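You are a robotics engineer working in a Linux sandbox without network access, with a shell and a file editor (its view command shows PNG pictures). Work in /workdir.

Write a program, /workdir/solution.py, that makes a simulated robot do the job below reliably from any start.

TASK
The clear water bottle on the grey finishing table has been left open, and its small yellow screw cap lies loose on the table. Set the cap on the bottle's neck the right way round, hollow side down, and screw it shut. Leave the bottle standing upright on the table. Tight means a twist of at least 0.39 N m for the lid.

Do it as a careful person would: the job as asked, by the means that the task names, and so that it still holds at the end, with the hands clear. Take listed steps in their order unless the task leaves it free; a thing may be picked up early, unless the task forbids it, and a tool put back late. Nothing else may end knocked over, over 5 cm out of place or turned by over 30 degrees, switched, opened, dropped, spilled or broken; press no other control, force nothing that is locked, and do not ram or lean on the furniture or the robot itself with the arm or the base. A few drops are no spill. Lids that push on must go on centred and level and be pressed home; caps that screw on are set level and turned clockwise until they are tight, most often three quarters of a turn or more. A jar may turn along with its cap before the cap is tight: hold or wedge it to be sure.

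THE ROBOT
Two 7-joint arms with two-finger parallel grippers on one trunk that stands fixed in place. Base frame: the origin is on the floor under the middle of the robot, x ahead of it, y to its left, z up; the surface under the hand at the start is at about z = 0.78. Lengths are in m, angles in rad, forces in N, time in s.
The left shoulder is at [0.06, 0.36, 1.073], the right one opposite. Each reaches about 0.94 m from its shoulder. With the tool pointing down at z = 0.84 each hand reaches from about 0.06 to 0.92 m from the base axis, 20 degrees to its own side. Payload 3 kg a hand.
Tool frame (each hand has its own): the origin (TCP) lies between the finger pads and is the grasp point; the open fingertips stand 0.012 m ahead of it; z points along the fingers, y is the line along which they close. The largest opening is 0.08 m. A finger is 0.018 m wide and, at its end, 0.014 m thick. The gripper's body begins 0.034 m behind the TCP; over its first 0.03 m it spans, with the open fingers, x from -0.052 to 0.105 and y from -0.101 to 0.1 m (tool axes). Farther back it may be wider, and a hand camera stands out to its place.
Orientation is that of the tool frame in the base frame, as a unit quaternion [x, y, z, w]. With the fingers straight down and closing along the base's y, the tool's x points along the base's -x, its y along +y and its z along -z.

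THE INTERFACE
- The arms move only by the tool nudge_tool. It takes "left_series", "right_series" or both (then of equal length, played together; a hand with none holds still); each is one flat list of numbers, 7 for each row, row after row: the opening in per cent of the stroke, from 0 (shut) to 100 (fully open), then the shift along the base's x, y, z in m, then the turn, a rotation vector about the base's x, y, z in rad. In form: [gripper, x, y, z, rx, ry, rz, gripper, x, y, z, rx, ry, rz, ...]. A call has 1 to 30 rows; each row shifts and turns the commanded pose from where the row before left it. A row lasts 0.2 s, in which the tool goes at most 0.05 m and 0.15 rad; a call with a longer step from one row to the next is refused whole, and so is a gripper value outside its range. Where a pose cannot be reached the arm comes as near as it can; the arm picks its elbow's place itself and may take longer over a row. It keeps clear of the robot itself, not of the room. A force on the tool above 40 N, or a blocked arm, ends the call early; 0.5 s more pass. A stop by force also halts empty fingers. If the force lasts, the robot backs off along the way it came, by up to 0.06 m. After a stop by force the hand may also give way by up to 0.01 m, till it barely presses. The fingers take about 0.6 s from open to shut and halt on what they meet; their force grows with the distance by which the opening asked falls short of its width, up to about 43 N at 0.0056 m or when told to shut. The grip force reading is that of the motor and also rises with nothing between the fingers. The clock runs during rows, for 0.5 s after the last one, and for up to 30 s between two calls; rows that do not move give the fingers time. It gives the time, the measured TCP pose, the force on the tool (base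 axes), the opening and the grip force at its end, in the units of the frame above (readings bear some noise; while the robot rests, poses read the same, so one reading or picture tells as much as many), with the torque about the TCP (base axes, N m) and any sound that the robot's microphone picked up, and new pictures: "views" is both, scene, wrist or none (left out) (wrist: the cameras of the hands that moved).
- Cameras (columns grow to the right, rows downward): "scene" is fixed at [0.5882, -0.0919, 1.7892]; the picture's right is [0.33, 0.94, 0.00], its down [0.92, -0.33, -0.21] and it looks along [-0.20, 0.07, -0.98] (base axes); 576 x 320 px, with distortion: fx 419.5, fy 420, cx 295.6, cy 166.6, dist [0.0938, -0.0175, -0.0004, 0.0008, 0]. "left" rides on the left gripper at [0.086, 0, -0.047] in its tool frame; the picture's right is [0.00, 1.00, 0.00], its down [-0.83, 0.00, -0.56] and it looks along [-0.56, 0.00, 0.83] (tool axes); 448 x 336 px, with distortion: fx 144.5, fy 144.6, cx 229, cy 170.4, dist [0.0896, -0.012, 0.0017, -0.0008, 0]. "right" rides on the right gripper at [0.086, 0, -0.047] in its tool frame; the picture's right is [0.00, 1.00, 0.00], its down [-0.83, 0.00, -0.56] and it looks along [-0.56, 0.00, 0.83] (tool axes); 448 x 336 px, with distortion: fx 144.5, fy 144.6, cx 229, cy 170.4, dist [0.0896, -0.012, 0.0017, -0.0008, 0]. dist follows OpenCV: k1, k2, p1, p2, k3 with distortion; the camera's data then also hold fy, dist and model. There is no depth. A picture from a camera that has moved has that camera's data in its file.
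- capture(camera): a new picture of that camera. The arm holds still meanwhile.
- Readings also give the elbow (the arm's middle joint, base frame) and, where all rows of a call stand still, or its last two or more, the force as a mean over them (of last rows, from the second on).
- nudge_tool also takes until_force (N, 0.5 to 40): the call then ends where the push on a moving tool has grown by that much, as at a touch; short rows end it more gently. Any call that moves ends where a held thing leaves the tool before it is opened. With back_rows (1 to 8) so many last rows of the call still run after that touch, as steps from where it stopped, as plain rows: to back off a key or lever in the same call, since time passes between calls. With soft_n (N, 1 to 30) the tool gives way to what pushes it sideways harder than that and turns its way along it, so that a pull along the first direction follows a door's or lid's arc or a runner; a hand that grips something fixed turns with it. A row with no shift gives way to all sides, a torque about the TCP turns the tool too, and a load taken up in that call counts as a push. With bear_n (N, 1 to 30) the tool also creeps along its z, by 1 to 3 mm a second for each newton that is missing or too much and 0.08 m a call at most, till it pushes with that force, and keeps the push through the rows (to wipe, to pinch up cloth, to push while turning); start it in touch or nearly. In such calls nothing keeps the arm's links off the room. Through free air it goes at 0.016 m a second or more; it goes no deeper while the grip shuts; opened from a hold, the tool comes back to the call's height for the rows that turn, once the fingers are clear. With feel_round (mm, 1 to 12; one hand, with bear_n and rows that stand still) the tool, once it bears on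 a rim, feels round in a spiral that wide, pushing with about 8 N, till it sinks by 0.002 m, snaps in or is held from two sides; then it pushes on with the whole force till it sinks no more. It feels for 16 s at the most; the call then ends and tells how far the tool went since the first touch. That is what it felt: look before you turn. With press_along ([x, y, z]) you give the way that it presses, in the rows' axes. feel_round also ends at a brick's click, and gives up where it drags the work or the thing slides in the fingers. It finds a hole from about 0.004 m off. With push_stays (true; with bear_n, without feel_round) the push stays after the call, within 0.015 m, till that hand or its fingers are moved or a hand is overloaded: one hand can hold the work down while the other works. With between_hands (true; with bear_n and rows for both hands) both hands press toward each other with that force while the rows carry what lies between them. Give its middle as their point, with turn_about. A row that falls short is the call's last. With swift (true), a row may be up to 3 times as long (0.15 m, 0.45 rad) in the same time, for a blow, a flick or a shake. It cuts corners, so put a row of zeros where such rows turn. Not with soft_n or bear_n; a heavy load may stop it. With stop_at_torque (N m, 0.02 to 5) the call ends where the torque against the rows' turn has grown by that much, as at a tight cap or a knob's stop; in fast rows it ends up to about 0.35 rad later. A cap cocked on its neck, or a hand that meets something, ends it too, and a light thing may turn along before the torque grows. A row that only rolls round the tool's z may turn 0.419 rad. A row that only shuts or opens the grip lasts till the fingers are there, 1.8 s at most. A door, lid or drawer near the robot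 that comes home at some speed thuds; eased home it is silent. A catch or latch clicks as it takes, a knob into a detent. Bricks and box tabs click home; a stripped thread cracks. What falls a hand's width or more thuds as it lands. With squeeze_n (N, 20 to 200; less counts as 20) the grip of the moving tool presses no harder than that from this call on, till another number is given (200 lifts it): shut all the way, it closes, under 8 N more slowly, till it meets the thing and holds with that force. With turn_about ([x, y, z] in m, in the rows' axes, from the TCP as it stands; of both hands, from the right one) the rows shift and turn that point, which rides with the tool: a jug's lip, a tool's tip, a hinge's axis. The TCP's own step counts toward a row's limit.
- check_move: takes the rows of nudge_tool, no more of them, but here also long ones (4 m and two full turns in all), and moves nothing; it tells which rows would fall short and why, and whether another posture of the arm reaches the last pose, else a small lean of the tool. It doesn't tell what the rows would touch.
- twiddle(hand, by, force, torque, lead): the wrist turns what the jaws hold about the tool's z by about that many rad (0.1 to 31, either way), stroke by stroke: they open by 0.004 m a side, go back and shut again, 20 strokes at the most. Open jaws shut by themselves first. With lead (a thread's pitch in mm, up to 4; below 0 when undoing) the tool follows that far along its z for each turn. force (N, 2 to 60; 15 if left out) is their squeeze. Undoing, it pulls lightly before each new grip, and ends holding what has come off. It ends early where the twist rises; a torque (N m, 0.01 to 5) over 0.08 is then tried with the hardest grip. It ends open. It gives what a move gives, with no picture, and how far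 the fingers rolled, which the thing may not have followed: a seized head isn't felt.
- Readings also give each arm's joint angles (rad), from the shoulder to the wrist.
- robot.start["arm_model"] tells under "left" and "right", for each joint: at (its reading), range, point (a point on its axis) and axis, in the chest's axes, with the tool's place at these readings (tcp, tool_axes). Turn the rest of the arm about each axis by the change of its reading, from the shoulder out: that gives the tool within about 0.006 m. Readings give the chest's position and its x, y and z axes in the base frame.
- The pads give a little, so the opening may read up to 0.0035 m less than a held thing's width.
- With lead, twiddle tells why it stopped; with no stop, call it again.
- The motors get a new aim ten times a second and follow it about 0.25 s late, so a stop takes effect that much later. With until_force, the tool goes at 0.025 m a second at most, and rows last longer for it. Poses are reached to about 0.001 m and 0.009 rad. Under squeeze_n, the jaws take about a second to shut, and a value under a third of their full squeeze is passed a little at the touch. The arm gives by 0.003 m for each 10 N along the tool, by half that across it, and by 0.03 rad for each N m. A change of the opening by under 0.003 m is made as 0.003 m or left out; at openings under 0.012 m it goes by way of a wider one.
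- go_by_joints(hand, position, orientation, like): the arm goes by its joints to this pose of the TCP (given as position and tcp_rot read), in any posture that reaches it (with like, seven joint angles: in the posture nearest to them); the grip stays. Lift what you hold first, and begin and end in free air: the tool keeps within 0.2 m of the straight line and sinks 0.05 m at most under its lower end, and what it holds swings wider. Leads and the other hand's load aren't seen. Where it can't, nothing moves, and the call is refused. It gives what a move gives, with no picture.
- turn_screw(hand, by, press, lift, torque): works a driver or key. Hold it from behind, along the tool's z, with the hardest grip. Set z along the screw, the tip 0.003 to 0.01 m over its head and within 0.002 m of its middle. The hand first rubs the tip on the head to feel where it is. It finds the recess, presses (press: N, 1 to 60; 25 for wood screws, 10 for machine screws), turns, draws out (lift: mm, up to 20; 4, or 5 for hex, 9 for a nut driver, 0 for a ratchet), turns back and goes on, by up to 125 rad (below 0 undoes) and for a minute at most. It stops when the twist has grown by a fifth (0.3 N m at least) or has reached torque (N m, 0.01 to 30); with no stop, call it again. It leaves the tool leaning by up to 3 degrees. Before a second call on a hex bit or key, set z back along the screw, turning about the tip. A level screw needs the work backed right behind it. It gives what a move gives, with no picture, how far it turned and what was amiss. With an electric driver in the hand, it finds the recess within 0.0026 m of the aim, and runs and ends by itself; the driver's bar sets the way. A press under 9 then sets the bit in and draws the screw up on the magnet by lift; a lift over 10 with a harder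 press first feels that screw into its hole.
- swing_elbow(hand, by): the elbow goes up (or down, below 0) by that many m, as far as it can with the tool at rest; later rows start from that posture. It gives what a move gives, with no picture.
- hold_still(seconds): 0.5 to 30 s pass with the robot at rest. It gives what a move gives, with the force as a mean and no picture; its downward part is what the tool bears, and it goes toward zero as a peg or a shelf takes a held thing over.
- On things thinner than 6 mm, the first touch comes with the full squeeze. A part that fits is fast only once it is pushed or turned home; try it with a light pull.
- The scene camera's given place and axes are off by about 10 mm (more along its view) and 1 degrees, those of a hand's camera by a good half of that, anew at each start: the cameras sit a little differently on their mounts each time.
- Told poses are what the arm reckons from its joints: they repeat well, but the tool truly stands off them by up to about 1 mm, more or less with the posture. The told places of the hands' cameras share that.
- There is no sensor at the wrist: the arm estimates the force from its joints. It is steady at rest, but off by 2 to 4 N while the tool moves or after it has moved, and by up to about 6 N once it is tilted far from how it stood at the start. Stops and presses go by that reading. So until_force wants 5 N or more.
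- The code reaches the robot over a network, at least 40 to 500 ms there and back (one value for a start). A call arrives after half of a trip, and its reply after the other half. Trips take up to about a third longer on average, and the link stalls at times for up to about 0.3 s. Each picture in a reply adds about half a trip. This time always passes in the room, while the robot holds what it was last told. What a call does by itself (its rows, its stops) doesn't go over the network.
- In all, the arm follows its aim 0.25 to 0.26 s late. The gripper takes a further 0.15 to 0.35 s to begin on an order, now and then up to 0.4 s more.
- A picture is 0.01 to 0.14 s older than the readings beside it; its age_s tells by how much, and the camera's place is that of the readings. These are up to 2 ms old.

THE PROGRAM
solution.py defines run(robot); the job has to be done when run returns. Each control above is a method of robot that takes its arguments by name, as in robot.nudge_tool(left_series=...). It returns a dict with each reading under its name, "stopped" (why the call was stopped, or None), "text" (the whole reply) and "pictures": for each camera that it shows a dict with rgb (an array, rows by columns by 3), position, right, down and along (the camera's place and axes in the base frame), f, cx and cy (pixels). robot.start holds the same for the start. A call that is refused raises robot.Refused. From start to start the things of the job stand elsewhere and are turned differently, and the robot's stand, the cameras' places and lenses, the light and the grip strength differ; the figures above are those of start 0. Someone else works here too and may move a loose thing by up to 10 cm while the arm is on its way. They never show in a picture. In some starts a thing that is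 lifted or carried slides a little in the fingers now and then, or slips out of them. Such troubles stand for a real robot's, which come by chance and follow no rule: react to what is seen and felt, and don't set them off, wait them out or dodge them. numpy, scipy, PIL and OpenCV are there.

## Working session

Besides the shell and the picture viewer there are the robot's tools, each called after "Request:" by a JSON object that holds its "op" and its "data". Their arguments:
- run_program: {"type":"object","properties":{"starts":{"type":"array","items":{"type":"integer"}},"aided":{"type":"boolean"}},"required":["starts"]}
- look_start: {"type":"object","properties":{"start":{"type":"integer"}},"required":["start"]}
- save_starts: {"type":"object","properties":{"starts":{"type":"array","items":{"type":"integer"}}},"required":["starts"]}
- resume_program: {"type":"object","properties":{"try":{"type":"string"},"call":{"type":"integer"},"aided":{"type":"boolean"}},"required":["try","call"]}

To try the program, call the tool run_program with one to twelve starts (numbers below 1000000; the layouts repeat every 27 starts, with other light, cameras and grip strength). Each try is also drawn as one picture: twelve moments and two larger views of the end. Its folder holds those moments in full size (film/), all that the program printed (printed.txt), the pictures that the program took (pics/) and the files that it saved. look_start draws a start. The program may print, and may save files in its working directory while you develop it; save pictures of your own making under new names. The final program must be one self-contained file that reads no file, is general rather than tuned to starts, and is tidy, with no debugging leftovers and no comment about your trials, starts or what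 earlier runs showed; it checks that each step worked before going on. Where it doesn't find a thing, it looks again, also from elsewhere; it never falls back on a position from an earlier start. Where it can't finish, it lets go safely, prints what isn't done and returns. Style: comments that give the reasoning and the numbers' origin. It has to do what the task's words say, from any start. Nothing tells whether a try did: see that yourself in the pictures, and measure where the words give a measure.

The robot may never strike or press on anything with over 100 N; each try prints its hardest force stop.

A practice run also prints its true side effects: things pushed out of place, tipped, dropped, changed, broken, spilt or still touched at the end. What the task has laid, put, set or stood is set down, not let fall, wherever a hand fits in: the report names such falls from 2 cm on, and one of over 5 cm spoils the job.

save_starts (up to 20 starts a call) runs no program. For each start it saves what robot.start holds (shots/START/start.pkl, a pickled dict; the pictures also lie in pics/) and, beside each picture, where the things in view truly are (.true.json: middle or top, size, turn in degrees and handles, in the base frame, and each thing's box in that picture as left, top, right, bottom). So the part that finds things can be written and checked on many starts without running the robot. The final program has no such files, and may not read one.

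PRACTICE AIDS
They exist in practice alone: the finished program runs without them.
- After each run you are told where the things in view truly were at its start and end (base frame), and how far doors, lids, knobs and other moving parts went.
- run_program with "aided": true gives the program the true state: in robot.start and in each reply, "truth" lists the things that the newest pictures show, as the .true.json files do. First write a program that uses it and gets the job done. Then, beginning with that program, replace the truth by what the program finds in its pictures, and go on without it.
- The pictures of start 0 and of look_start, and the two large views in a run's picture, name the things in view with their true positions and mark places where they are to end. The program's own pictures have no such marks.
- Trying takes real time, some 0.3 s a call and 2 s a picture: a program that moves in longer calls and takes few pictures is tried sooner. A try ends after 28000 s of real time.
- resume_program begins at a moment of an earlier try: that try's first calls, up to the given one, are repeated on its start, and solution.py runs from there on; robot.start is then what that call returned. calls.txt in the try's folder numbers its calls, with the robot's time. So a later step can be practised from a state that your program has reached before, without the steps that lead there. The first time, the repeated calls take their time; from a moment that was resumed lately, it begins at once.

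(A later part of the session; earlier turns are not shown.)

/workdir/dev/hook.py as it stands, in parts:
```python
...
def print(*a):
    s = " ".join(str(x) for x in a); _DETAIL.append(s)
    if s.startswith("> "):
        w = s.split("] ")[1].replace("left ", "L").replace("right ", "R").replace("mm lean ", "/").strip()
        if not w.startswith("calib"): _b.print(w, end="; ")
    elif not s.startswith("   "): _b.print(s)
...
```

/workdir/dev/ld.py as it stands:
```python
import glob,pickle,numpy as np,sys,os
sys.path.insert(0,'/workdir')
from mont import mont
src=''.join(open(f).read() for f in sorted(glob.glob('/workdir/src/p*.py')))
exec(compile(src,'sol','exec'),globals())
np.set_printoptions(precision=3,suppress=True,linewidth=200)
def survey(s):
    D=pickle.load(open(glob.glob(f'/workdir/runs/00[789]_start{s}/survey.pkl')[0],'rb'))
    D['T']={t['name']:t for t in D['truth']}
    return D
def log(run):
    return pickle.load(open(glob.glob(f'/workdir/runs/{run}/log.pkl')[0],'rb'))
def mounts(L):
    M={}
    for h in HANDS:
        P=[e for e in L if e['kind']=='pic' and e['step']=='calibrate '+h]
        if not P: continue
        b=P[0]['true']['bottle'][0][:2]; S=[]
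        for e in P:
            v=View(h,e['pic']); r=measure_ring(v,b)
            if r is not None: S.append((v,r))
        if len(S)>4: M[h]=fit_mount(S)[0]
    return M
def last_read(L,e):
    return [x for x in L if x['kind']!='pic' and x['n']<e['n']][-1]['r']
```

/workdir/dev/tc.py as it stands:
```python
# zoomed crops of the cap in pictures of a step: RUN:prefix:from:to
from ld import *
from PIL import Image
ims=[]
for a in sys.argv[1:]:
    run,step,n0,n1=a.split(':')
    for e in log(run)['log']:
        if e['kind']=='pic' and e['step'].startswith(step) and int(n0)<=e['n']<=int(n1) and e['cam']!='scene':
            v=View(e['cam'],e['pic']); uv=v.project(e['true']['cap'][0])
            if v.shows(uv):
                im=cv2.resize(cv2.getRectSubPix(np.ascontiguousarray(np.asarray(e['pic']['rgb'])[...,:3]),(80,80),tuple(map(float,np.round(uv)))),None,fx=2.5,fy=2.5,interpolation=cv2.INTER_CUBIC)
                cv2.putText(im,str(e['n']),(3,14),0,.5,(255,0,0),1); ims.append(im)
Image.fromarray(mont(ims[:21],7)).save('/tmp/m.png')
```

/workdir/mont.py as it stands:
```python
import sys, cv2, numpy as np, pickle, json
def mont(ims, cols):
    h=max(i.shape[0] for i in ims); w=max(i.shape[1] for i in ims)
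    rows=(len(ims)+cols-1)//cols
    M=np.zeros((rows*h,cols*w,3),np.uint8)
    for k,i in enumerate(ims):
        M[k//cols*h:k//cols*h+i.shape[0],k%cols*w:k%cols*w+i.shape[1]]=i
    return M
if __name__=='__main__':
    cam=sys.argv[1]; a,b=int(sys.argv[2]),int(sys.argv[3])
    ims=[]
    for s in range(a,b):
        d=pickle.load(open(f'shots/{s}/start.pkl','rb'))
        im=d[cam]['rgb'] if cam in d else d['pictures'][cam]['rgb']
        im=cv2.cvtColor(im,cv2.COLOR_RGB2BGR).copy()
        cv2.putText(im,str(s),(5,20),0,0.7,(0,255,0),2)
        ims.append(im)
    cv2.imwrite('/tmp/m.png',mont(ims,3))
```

```bash
cd /workdir && sed -n 1,60p runs/021_start125/detail.txt | cut -c1-200; echo; cat runs/021_start135/detail.txt | cut -c1-200 | head -30
```

```text
> [0 t=0] survey 
> [11 t=12] calibrate left 57mm lean 60
   mount n=7 [ 3.3 -2.  -5.5 -1.3 -1.6 -4.6] miss 0.21px [-0.3  1.4]
> [32 t=48] calibrate right 36mm lean 20
   mount n=8 [-0.4  0.5  6.   2.2 15.9 -7.6] miss 0.57px [0.8 0.1]
> [56 t=88] carry bottle right 50mm lean 20
   measure_ring #67 [ 0.8189 -0.1704] err [-0.1  0.6]mm (15.3, 1.0)
   ## bottle [ 0.819 -0.171  0.909] -> [ 0.819 -0.171  0.939] tilt 0 at call 71 t=133.1
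   ## bottle [ 0.819 -0.171  0.939] -> [ 0.758 -0.087  0.94 ] tilt 0 at call 72 t=136.3
   ## bottle [ 0.758 -0.087  0.94 ] -> [ 0.759 -0.087  0.909] tilt 0 at call 73 t=142.8
   touch #73 True [ 0.7587 -0.0865  1.0296] 
   measure_ring #76 [ 0.7588 -0.0866] err [-0.2  0.4]mm (15.2, 1.0)
> [76 t=146] pick_cap left 45mm lean 35
   glance {'bottle': array([ 0.759, -0.087]), 'cap': array([0.712, 0.231]), 'flask': array([0.71 , 0.014])}
   measure_ring #85 None  None
   measure_ring #85 None  None
   measure_flask #85 [0.7122 0.0174] err [-0.8  4.4]mm (0.7, 0.5)
   measure_cap #87 [0.7156 0.2314] err [0.6 0.4]mm (0.4, 1.0)
   touch #90 True [0.7155 0.2317 0.7954] model 781.6
TEST DROP at [0.7456 0.1527 1.1149]
   ## call 99 heard: thud
   ## cap [0.787 0.116 0.797] -> [0.804 0.112 0.786] tilt 180 at call 100 t=194.6
Trouble: test.
> [102 t=199] survey 
saw cap [0.8038 0.1107] 0.78 true (array([0.804, 0.112, 0.786]), 180)
> [114 t=214] carry flask left 51mm lean 0
   measure_flask #120 [0.7119 0.0135] err [-1.1  0.5]mm (2.8, 0.92)
   ## flask [0.713 0.013 0.906] -> [0.713 0.012 0.935] tilt 0 at call 124 t=239.4
   ## flask [0.713 0.012 0.935] -> [0.711 0.218 0.936] tilt 0 at call 125 t=245.0
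   ## flask [0.711 0.218 0.936] -> [0.711 0.219 0.906] tilt 0 at call 126 t=251.4
   touch #126 True [0.7103 0.2203 1.0203] 
   measure_flask #129 [0.7101 0.2195] err [-0.9  1.5]mm (2.6, 0.94)
> [129 t=254] pick_cap left 20mm lean 25
   glance {'bottle': array([ 0.757, -0.087]), 'cap': array([0.804, 0.111]), 'flask': array([0.71, 0.22])}
   measure_ring #133 [ 0.7564 -0.0889] err [-2.6 -1.9]mm (14.6, 0.89)
   measure_flask #133 [0.715  0.2167] err [ 4.  -1.3]mm (0.1, 0.48)
   measure_cap #135 None  None
   measure_cap #135 None  None
Trouble: the cap is not where it was.
> [140 t=277] survey 
saw cap [0.8048 0.114 ] 0.78 true (array([0.804, 0.112, 0.786]), 180)
Trouble: no clear way to do the job was found.
> [153 t=294] survey 
saw cap [0.8039 0.1131] 0.78 true (array([0.804, 0.112, 0.786]), 180)
> [166 t=316] carry flask left 195mm lean 0
   measure_flask #172 [0.7094 0.2183] err [-1.6  0.3]mm (2.3, 0.92)
   ## flask [0.711 0.218 0.906] -> [0.711 0.217 0.937] tilt 0 at call 176 t=338.3
   ## flask [0.711 0.217 0.937] -> [0.711 0.253 0.937] tilt 0 at call 177 t=340.1
   ## flask [0.711 0.253 0.937] -> [0.712 0.253 0.906] tilt 0 at call 178 t=346.7
   touch #178 True [0.7102 0.2531 1.0194] 
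   measure_flask #181 [0.7093 0.2528] err [-1.7 -0.2]mm (2.3, 0.92)
> [181 t=350] pick_cap left 21mm lean 25
   glance {'bottle': array([ 0.758, -0.088]), 'cap': array([0.804, 0.113]), 'flask': array([0.709, 0.253])}
   measure_ring #186 [ 0.7558 -0.0891] err [-3.2 -2.1]mm (14.5, 0.81)
   measure_flask #186 [0.7105 0.2534] err [-0.5  0.4]mm (3.6, 0.81)
   measure_cap #188 None  None
   measure_cap #188 None  None
Trouble: the cap is not where it was.
> [193 t=376] survey 
saw cap [0.8041 0.1128] 0.78 true (array([0.804, 0.112, 0.786]), 180)

> [0 t=0] survey 
> [11 t=10] calibrate left 45mm lean 0
   mount n=7 [-1.2  0.5 -4.   7.3  4.  -4.7] miss 0.28px [0.6 0.4]
> [29 t=36] calibrate right 45mm lean 0
   mount n=8 [-2.7  0.2  2.9 -2.   0.7 -3.3] miss 0.22px [0.5 1.1]
> [50 t=60] pick_cap left 52mm lean 0
   glance {'bottle': array([ 0.593, -0.097]), 'cap': array([0.441, 0.034]), 'flask': array([ 0.318, -0.126])}
   measure_ring #55 [ 0.5909 -0.0972] err [-1.1  0.8]mm (13.1, 1.0)
   measure_flask #55 [ 0.3168 -0.1237] err [-0.2  3.3]mm (1.9, 0.44)
   measure_cap #57 [0.4421 0.0352] err [0.1 0.2]mm (-0.2, 1.0)
   touch #60 True [0.4416 0.0352 0.7923] model 780.3
TEST DROP at [ 0.5533 -0.0716  1.166 ]
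   ## call 68 heard: thud
Trouble: test.
> [71 t=99] survey 
saw cap None 1.03175 true (array([ 0.554, -0.072,  1.16 ]), 0)
Trouble: the cap is nowhere to be seen.
> [92 t=124] survey 
saw cap None 1.03175 true (array([ 0.554, -0.072,  1.16 ]), 0)
Trouble: the cap is nowhere to be seen.
> [114 t=151] survey 
saw cap None 0.78 true (array([ 0.554, -0.072,  1.16 ]), 0)
Trouble: the cap is nowhere to be seen.
> [133 t=178] survey 
saw cap None 1.03175 true (array([ 0.554, -0.072,  1.16 ]), 0)
Trouble: the cap is nowhere to be seen.
Not done: the cap is not on the bottle.
end: {'cap': ([0.554, -0.072, 1.16], 0)} []
```

View /workdir/runs/021_start135/film.png

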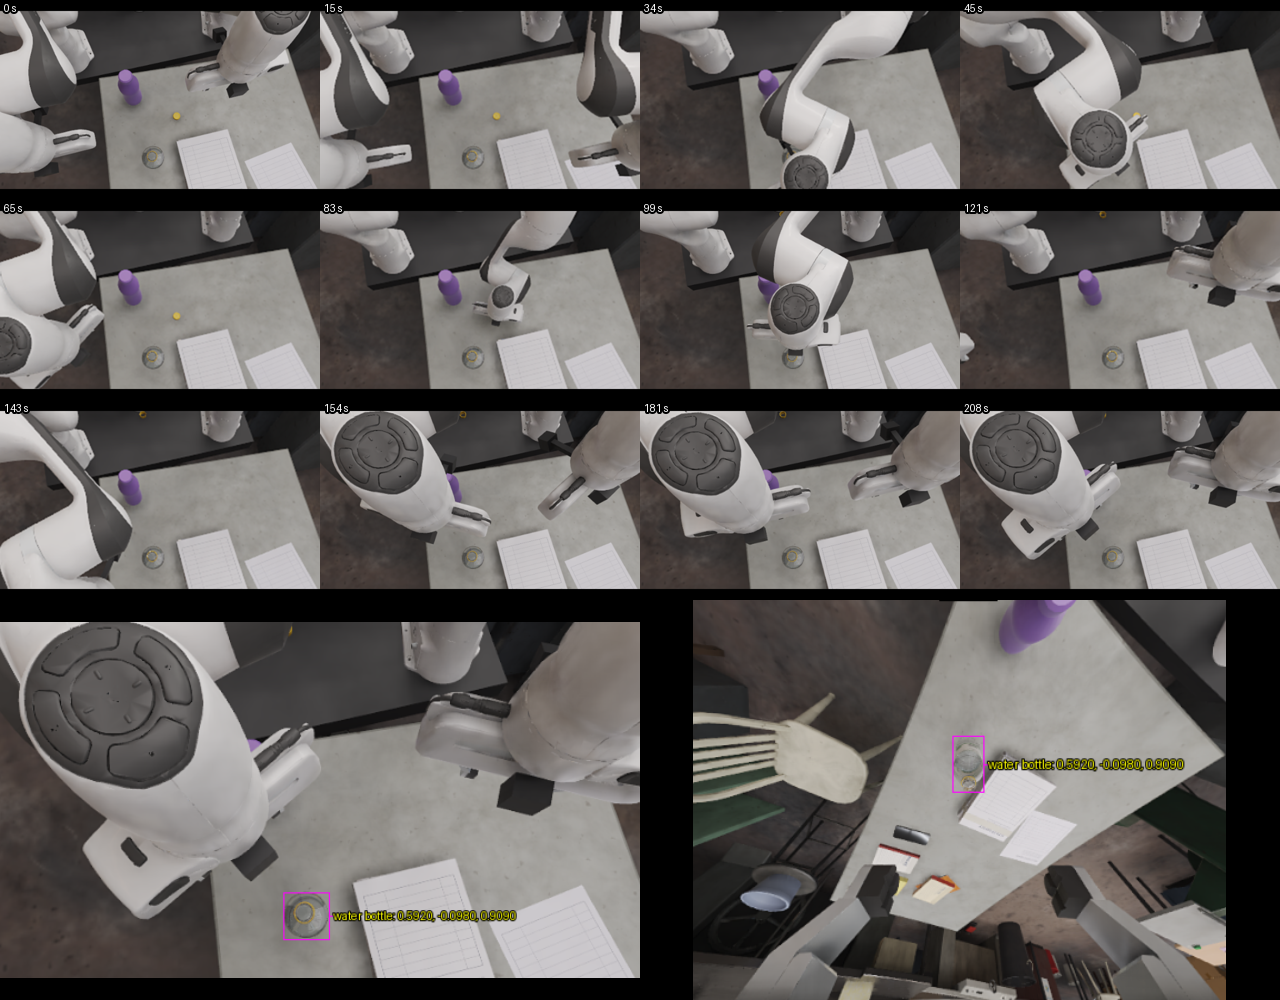

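```bash
cd /workdir/dev && OMP_NUM_THREADS=1 python tc.py 021_start125:pick:130:400 021_start133:pick:110:125 021_start129:survey:90:110 021_start136:survey:90:100 && ls ../runs/021_start133 && sed -n 125,150p ../runs/021_start133/calls.txt
```

```text
calls.txt
detail.txt
film
film.png
log.pkl
pics
printed.txt
solution.py
125 201.0 s nudge_tool
126 202.0 s nudge_tool
127 204.2 s go_by_joints
128 205.8 s go_by_joints
129 208.0 s nudge_tool
130 210.7 s go_by_joints
131 212.4 s go_by_joints
132 213.9 s go_by_joints
133 215.5 s go_by_joints
134 216.9 s go_by_joints
135 217.1 s capture
136 218.4 s nudge_tool
137 220.4 s nudge_tool
138 223.0 s nudge_tool
139 224.0 s nudge_tool
140 224.9 s nudge_tool
141 226.1 s nudge_tool
142 227.8 s nudge_tool
143 229.5 s go_by_joints
144 231.3 s go_by_joints
145 233.2 s go_by_joints
146 234.9 s go_by_joints
147 236.4 s nudge_tool
148 236.5 s capture
149 238.3 s go_by_joints
150 240.1 s go_by_joints
```

View /tmp/m.png

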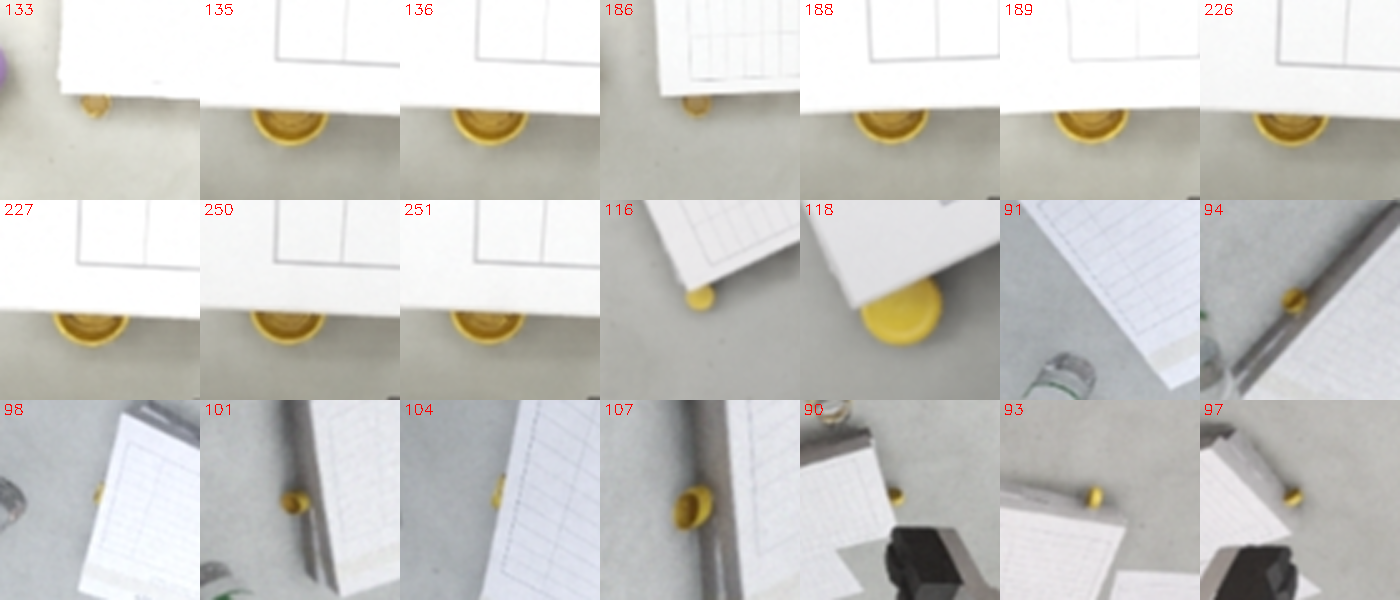

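```bash
cd /workdir/dev && cat > t24.py <<'E'
from ld import *
for run in sys.argv[1:]:
    L=log(run)['log']; print(run)
    ns=[e['n'] for e in L if e['step'].startswith('turn_over') and e['kind']=='pic']
    for n in ns:
        for e in L:
            if n<e['n']<n+12 and e['kind']!='pic':
                r=e['r']; A=e['args']; h=A.get('hand') or ('left' if 'left_series' in A else 'right')
                t=[(np.array(t['centre']),t['tilt']) for t in r.get('truth',[]) if t['name']=='lid']
                print(' ',e['n'],r['time'],e['kind'][:5],h,'L',np.array(r['left_position']),r['left_width'],'R',np.array(r['right_position']),r['right_width'],np.round(r['left_force']),np.round(r['right_force']),t,(r['stopped'] or '')[:50])
        print()
E
OMP_NUM_THREADS=1 python t24.py 021_start133 021_start137 021_start121; cat ../runs/021_start133/printed.txt | tail -5
```

```text
021_start133
  136 218.4 nudge right L [0.656 0.154 1.   ] 0.0308 R [0.621 0.131 1.   ] 0.044 [-4.  0. -1.] [-3.  2. -1.] [(array([0.647, 0.149, 1.001]), 124)] 
  137 220.4 nudge right L [0.656 0.154 1.   ] 0.0308 R [0.644 0.146 1.   ] 0.044 [-4.  0. -2.] [-4.  3. -1.] [(array([0.647, 0.149, 1.001]), 124)] 
  138 223.0 nudge right L [0.657 0.155 1.   ] 0.0308 R [0.645 0.147 1.   ] 0.0288 [-2.  3. -1.] [-4.  0. -1.] [(array([0.647, 0.15 , 1.001]), 124)] 
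  139 224.0 nudge right L [0.657 0.155 1.   ] 0.0308 R [0.645 0.147 1.   ] 0.0288 [-2.  4. -1.] [-5.  0. -1.] [(array([0.647, 0.15 , 1.001]), 124)] 
  140 224.9 nudge left L [0.656 0.154 1.   ] 0.0556 R [0.645 0.147 1.   ] 0.0228 [-3.  1. -1.] [-2.  2. -1.] [(array([0.659, 0.16 , 0.987]), 111)] stopped in row 1 (right hand): the held thing left
  141 226.1 nudge right L [0.656 0.154 1.   ] 0.0556 R [0.644 0.148 1.   ] 0.0 [-4.  2. -1.] [-3.  1. -1.] [(array([0.717, 0.121, 0.804]), 145)] 
  142 227.8 nudge left L [0.74  0.208 1.   ] 0.0556 R [0.645 0.147 1.   ] 0.0 [-2.  2. -1.] [-2.  1. -1.] [] 
  143 229.5 go_by left L [0.703 0.189 1.069] 0.0556 R [0.645 0.147 1.   ] 0.0 [-1.  0. -2.] [-2.  2. -2.] [] 
  144 231.3 go_by left L [0.644 0.281 1.135] 0.0556 R [0.645 0.147 1.   ] 0.0 [-0. -1. -1.] [-2.  2. -2.] [] 
  145 233.2 go_by left L [0.542 0.402 1.226] 0.0556 R [0.645 0.148 1.   ] 0.0 [ 0. -2.  0.] [-3.  1. -3.] [] 
  146 234.9 go_by left L [0.4  0.5  1.26] 0.0556 R [0.644 0.148 1.   ] 0.0 [ 2. -2.  1.] [-3.  2. -2.] [] 

  189 305.8 nudge left L [0.65  0.13  1.162] 0.0436 R [0.65  0.094 1.16 ] 0.0308 [-2.  3. -1.] [-2.  1. -1.] [(array([0.649, 0.1  , 1.163]), 90)] 
  190 307.8 nudge left L [0.65  0.102 1.163] 0.0436 R [0.65  0.094 1.16 ] 0.0308 [-2.  1. -1.] [-3.  1. -1.] [(array([0.649, 0.101, 1.163]), 90)] 
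  191 309.6 nudge left L [0.65  0.103 1.163] 0.0308 R [0.65  0.094 1.159] 0.0308 [-1.  1.  2.] [-3.  0. -3.] [(array([0.649, 0.101, 1.162]), 90)] 
  192 310.7 nudge left L [0.65  0.103 1.163] 0.0308 R [0.65  0.094 1.159] 0.0308 [-1.  1.  2.] [-3.  0. -3.] [(array([0.649, 0.101, 1.162]), 90)] 
  193 312.1 nudge right L [0.65  0.102 1.162] 0.0308 R [0.65  0.094 1.16 ] 0.0556 [-2.  1. -1.] [-2. -0.  0.] [(array([0.649, 0.101, 1.161]), 90)] 
  194 313.8 nudge right L [0.65  0.102 1.162] 0.0308 R [ 0.65  -0.006  1.16 ] 0.0556 [-2.  1. -1.] [-2.  1.  0.] [(array([0.649, 0.101, 1.161]), 90)] 
  195 315.8 go_by right L [0.649 0.102 1.162] 0.0308 R [ 0.661 -0.076  1.163] 0.0556 [-2.  2. -1.] [-1. -1. -0.] [(array([0.649, 0.101, 1.162]), 90)] 
  196 317.5 go_by right L [0.649 0.102 1.162] 0.0308 R [ 0.578 -0.289  1.197] 0.0556 [-1.  1. -1.] [-1. -0.  0.] [(array([0.649, 0.1  , 1.162]), 90)] 
  197 319.3 go_by right L [0.65  0.102 1.162] 0.0308 R [ 0.4  -0.5   1.26] 0.0556 [-1.  2. -3.] [-0. -1. -0.] [(array([0.649, 0.101, 1.162]), 90)] 
  198 321.2 go_by left L [0.667 0.061 1.106] 0.0308 R [ 0.4  -0.5   1.26] 0.0556 [-2.  3. -1.] [-1. -1. -2.] [(array([0.666, 0.059, 1.105]), 89)] 
  199 323.1 go_by left L [0.689 0.029 1.047] 0.0308 R [ 0.4  -0.5   1.26] 0.0556 [-2.  1. -2.] [-0. -0. -1.] [(array([0.688, 0.028, 1.046]), 78)] 

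021_start137
  213 410.3 nudge left L [0.698 0.129 1.158] 0.0444 R [0.7   0.092 1.16 ] 0.0303 [-0.  1.  3.] [ 0. -2.  7.] [(array([0.699, 0.105, 1.159]), 91)] 
  214 412.6 nudge left L [0.698 0.101 1.158] 0.0444 R [0.7   0.092 1.16 ] 0.0303 [-1.  1.  4.] [-0. -3.  6.] [(array([0.699, 0.105, 1.158]), 91)] 
  215 415.1 nudge left L [0.699 0.102 1.159] 0.0314 R [0.7   0.092 1.16 ] 0.0303 [-0.  1.  4.] [-0. -2.  6.] [(array([0.699, 0.106, 1.158]), 91)] 
  216 416.4 nudge left L [0.699 0.102 1.159] 0.0314 R [0.7   0.092 1.16 ] 0.0303 [-0.  1.  4.] [-0. -2.  6.] [(array([0.699, 0.106, 1.158]), 91)] 
  217 418.2 nudge right L [0.699 0.102 1.159] 0.0314 R [0.7   0.092 1.16 ] 0.0562 [-1.  1.  4.] [ 0. -2.  6.] [(array([0.699, 0.106, 1.158]), 91)] 
  218 420.7 nudge right L [0.699 0.102 1.159] 0.0314 R [ 0.7   -0.006  1.16 ] 0.0562 [-1.  1.  3.] [ 0. -3.  6.] [(array([0.699, 0.106, 1.158]), 91)] 
  219 422.9 go_by right L [0.699 0.101 1.159] 0.0314 R [ 0.607 -0.232  1.182] 0.0562 [-1.  0.  3.] [-1. -1.  3.] [(array([0.699, 0.105, 1.158]), 91)] 
  220 425.8 go_by right L [0.699 0.102 1.159] 0.0314 R [ 0.402 -0.499  1.26 ] 0.0562 [-1.  0.  3.] [-0.  1.  1.] [(array([0.699, 0.106, 1.158]), 91)] 
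  221 427.7 nudge left L [0.699 0.102 1.159] 0.0314 R [ 0.401 -0.499  1.26 ] 0.0562 [-1.  0.  3.] [-1.  1.  1.] [(array([0.699, 0.106, 1.158]), 91)] 
  223 430.6 go_by left L [0.679 0.111 1.141] 0.0314 R [ 0.401 -0.499  1.26 ] 0.0562 [ 2. -0.  3.] [ 0. -0.  1.] [(array([0.679, 0.115, 1.141]), 85)] 

021_start121
  125 194.8 nudge right L [0.604 0.306 1.   ] 0.0305 R [0.586 0.274 0.999] 0.044 [-2.  1.  0.] [ 1. -4. -6.] [(array([0.6  , 0.299, 1.   ]), 90)] 
  126 196.7 nudge right L [0.604 0.306 1.   ] 0.0305 R [0.6   0.297 1.001] 0.044 [-2.  1.  0.] [ 2. -3. -7.] [(array([0.6  , 0.299, 1.   ]), 90)] 
  127 198.3 nudge right L [0.604 0.306 1.   ] 0.0305 R [0.6   0.297 1.   ] 0.0311 [-2.  1.  1.] [ 2. -3. -6.] [(array([0.6  , 0.299, 1.   ]), 90)] 
  128 199.2 nudge right L [0.604 0.306 1.   ] 0.0305 R [0.6   0.297 1.   ] 0.0311 [-2.  1.  0.] [ 2. -3. -6.] [(array([0.6  , 0.299, 1.   ]), 90)] 
  129 200.6 nudge left L [0.604 0.306 1.   ] 0.0557 R [0.6   0.297 1.001] 0.0311 [-2.  1. -1.] [ 2. -3. -6.] [(array([0.6  , 0.299, 1.001]), 90)] 
  130 202.2 nudge left L [0.651 0.395 1.   ] 0.0557 R [0.6   0.297 1.001] 0.0311 [0. 1. 0.] [ 3. -3. -7.] [(array([0.6  , 0.299, 1.001]), 90)] 
  131 203.7 go_by left L [0.608 0.414 1.081] 0.0557 R [0.6   0.297 1.001] 0.0311 [-0.  0.  0.] [ 3. -3. -6.] [(array([0.599, 0.299, 1.001]), 90)] 
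  132 205.3 go_by left L [0.548 0.442 1.158] 0.0557 R [0.599 0.298 1.001] 0.0311 [-2.  1. -2.] [ 3. -3. -6.] [(array([0.599, 0.3  , 1.001]), 90)] 
  133 206.8 go_by left L [0.475 0.471 1.221] 0.0557 R [0.599 0.298 1.001] 0.0311 [-0.  1. -1.] [ 2. -3. -6.] [(array([0.599, 0.3  , 1.001]), 90)] 
  134 208.3 go_by left L [0.4   0.499 1.26 ] 0.0557 R [0.599 0.298 1.001] 0.0311 [-0.  1. -2.] [ 2. -4. -6.] [(array([0.599, 0.3  , 1.001]), 90)] 
  135 209.3 nudge right L [0.4   0.499 1.26 ] 0.0557 R [0.599 0.297 1.001] 0.0311 [-1.  1. -2.] [ 1. -4. -7.] [(array([0.6  , 0.299, 1.001]), 90)] 

survey; saw cap [ 0.7963 -0.0354] 0.78 true (array([ 0.794, -0.035,  0.786]), 0)
carry flask L94/0; pick_cap L29/35; turn_over L92/-66 R51/107; Trouble: what was held has left the fingers.
survey; saw cap [0.592  0.0529] 0.78 true (array([0.717, 0.121, 0.804]), 145)
pick_cap R38/0; turn_over R83/90 L111/-90; seat_cap L84/35; screw R49/-90 L84/20; carry flask L116/0; Done: the bottle is screwed shut.
end: {'cap': ([0.568, -0.287, 1.035], 0)} ['stroke 252 True False', 'stroke 262 False True']
```

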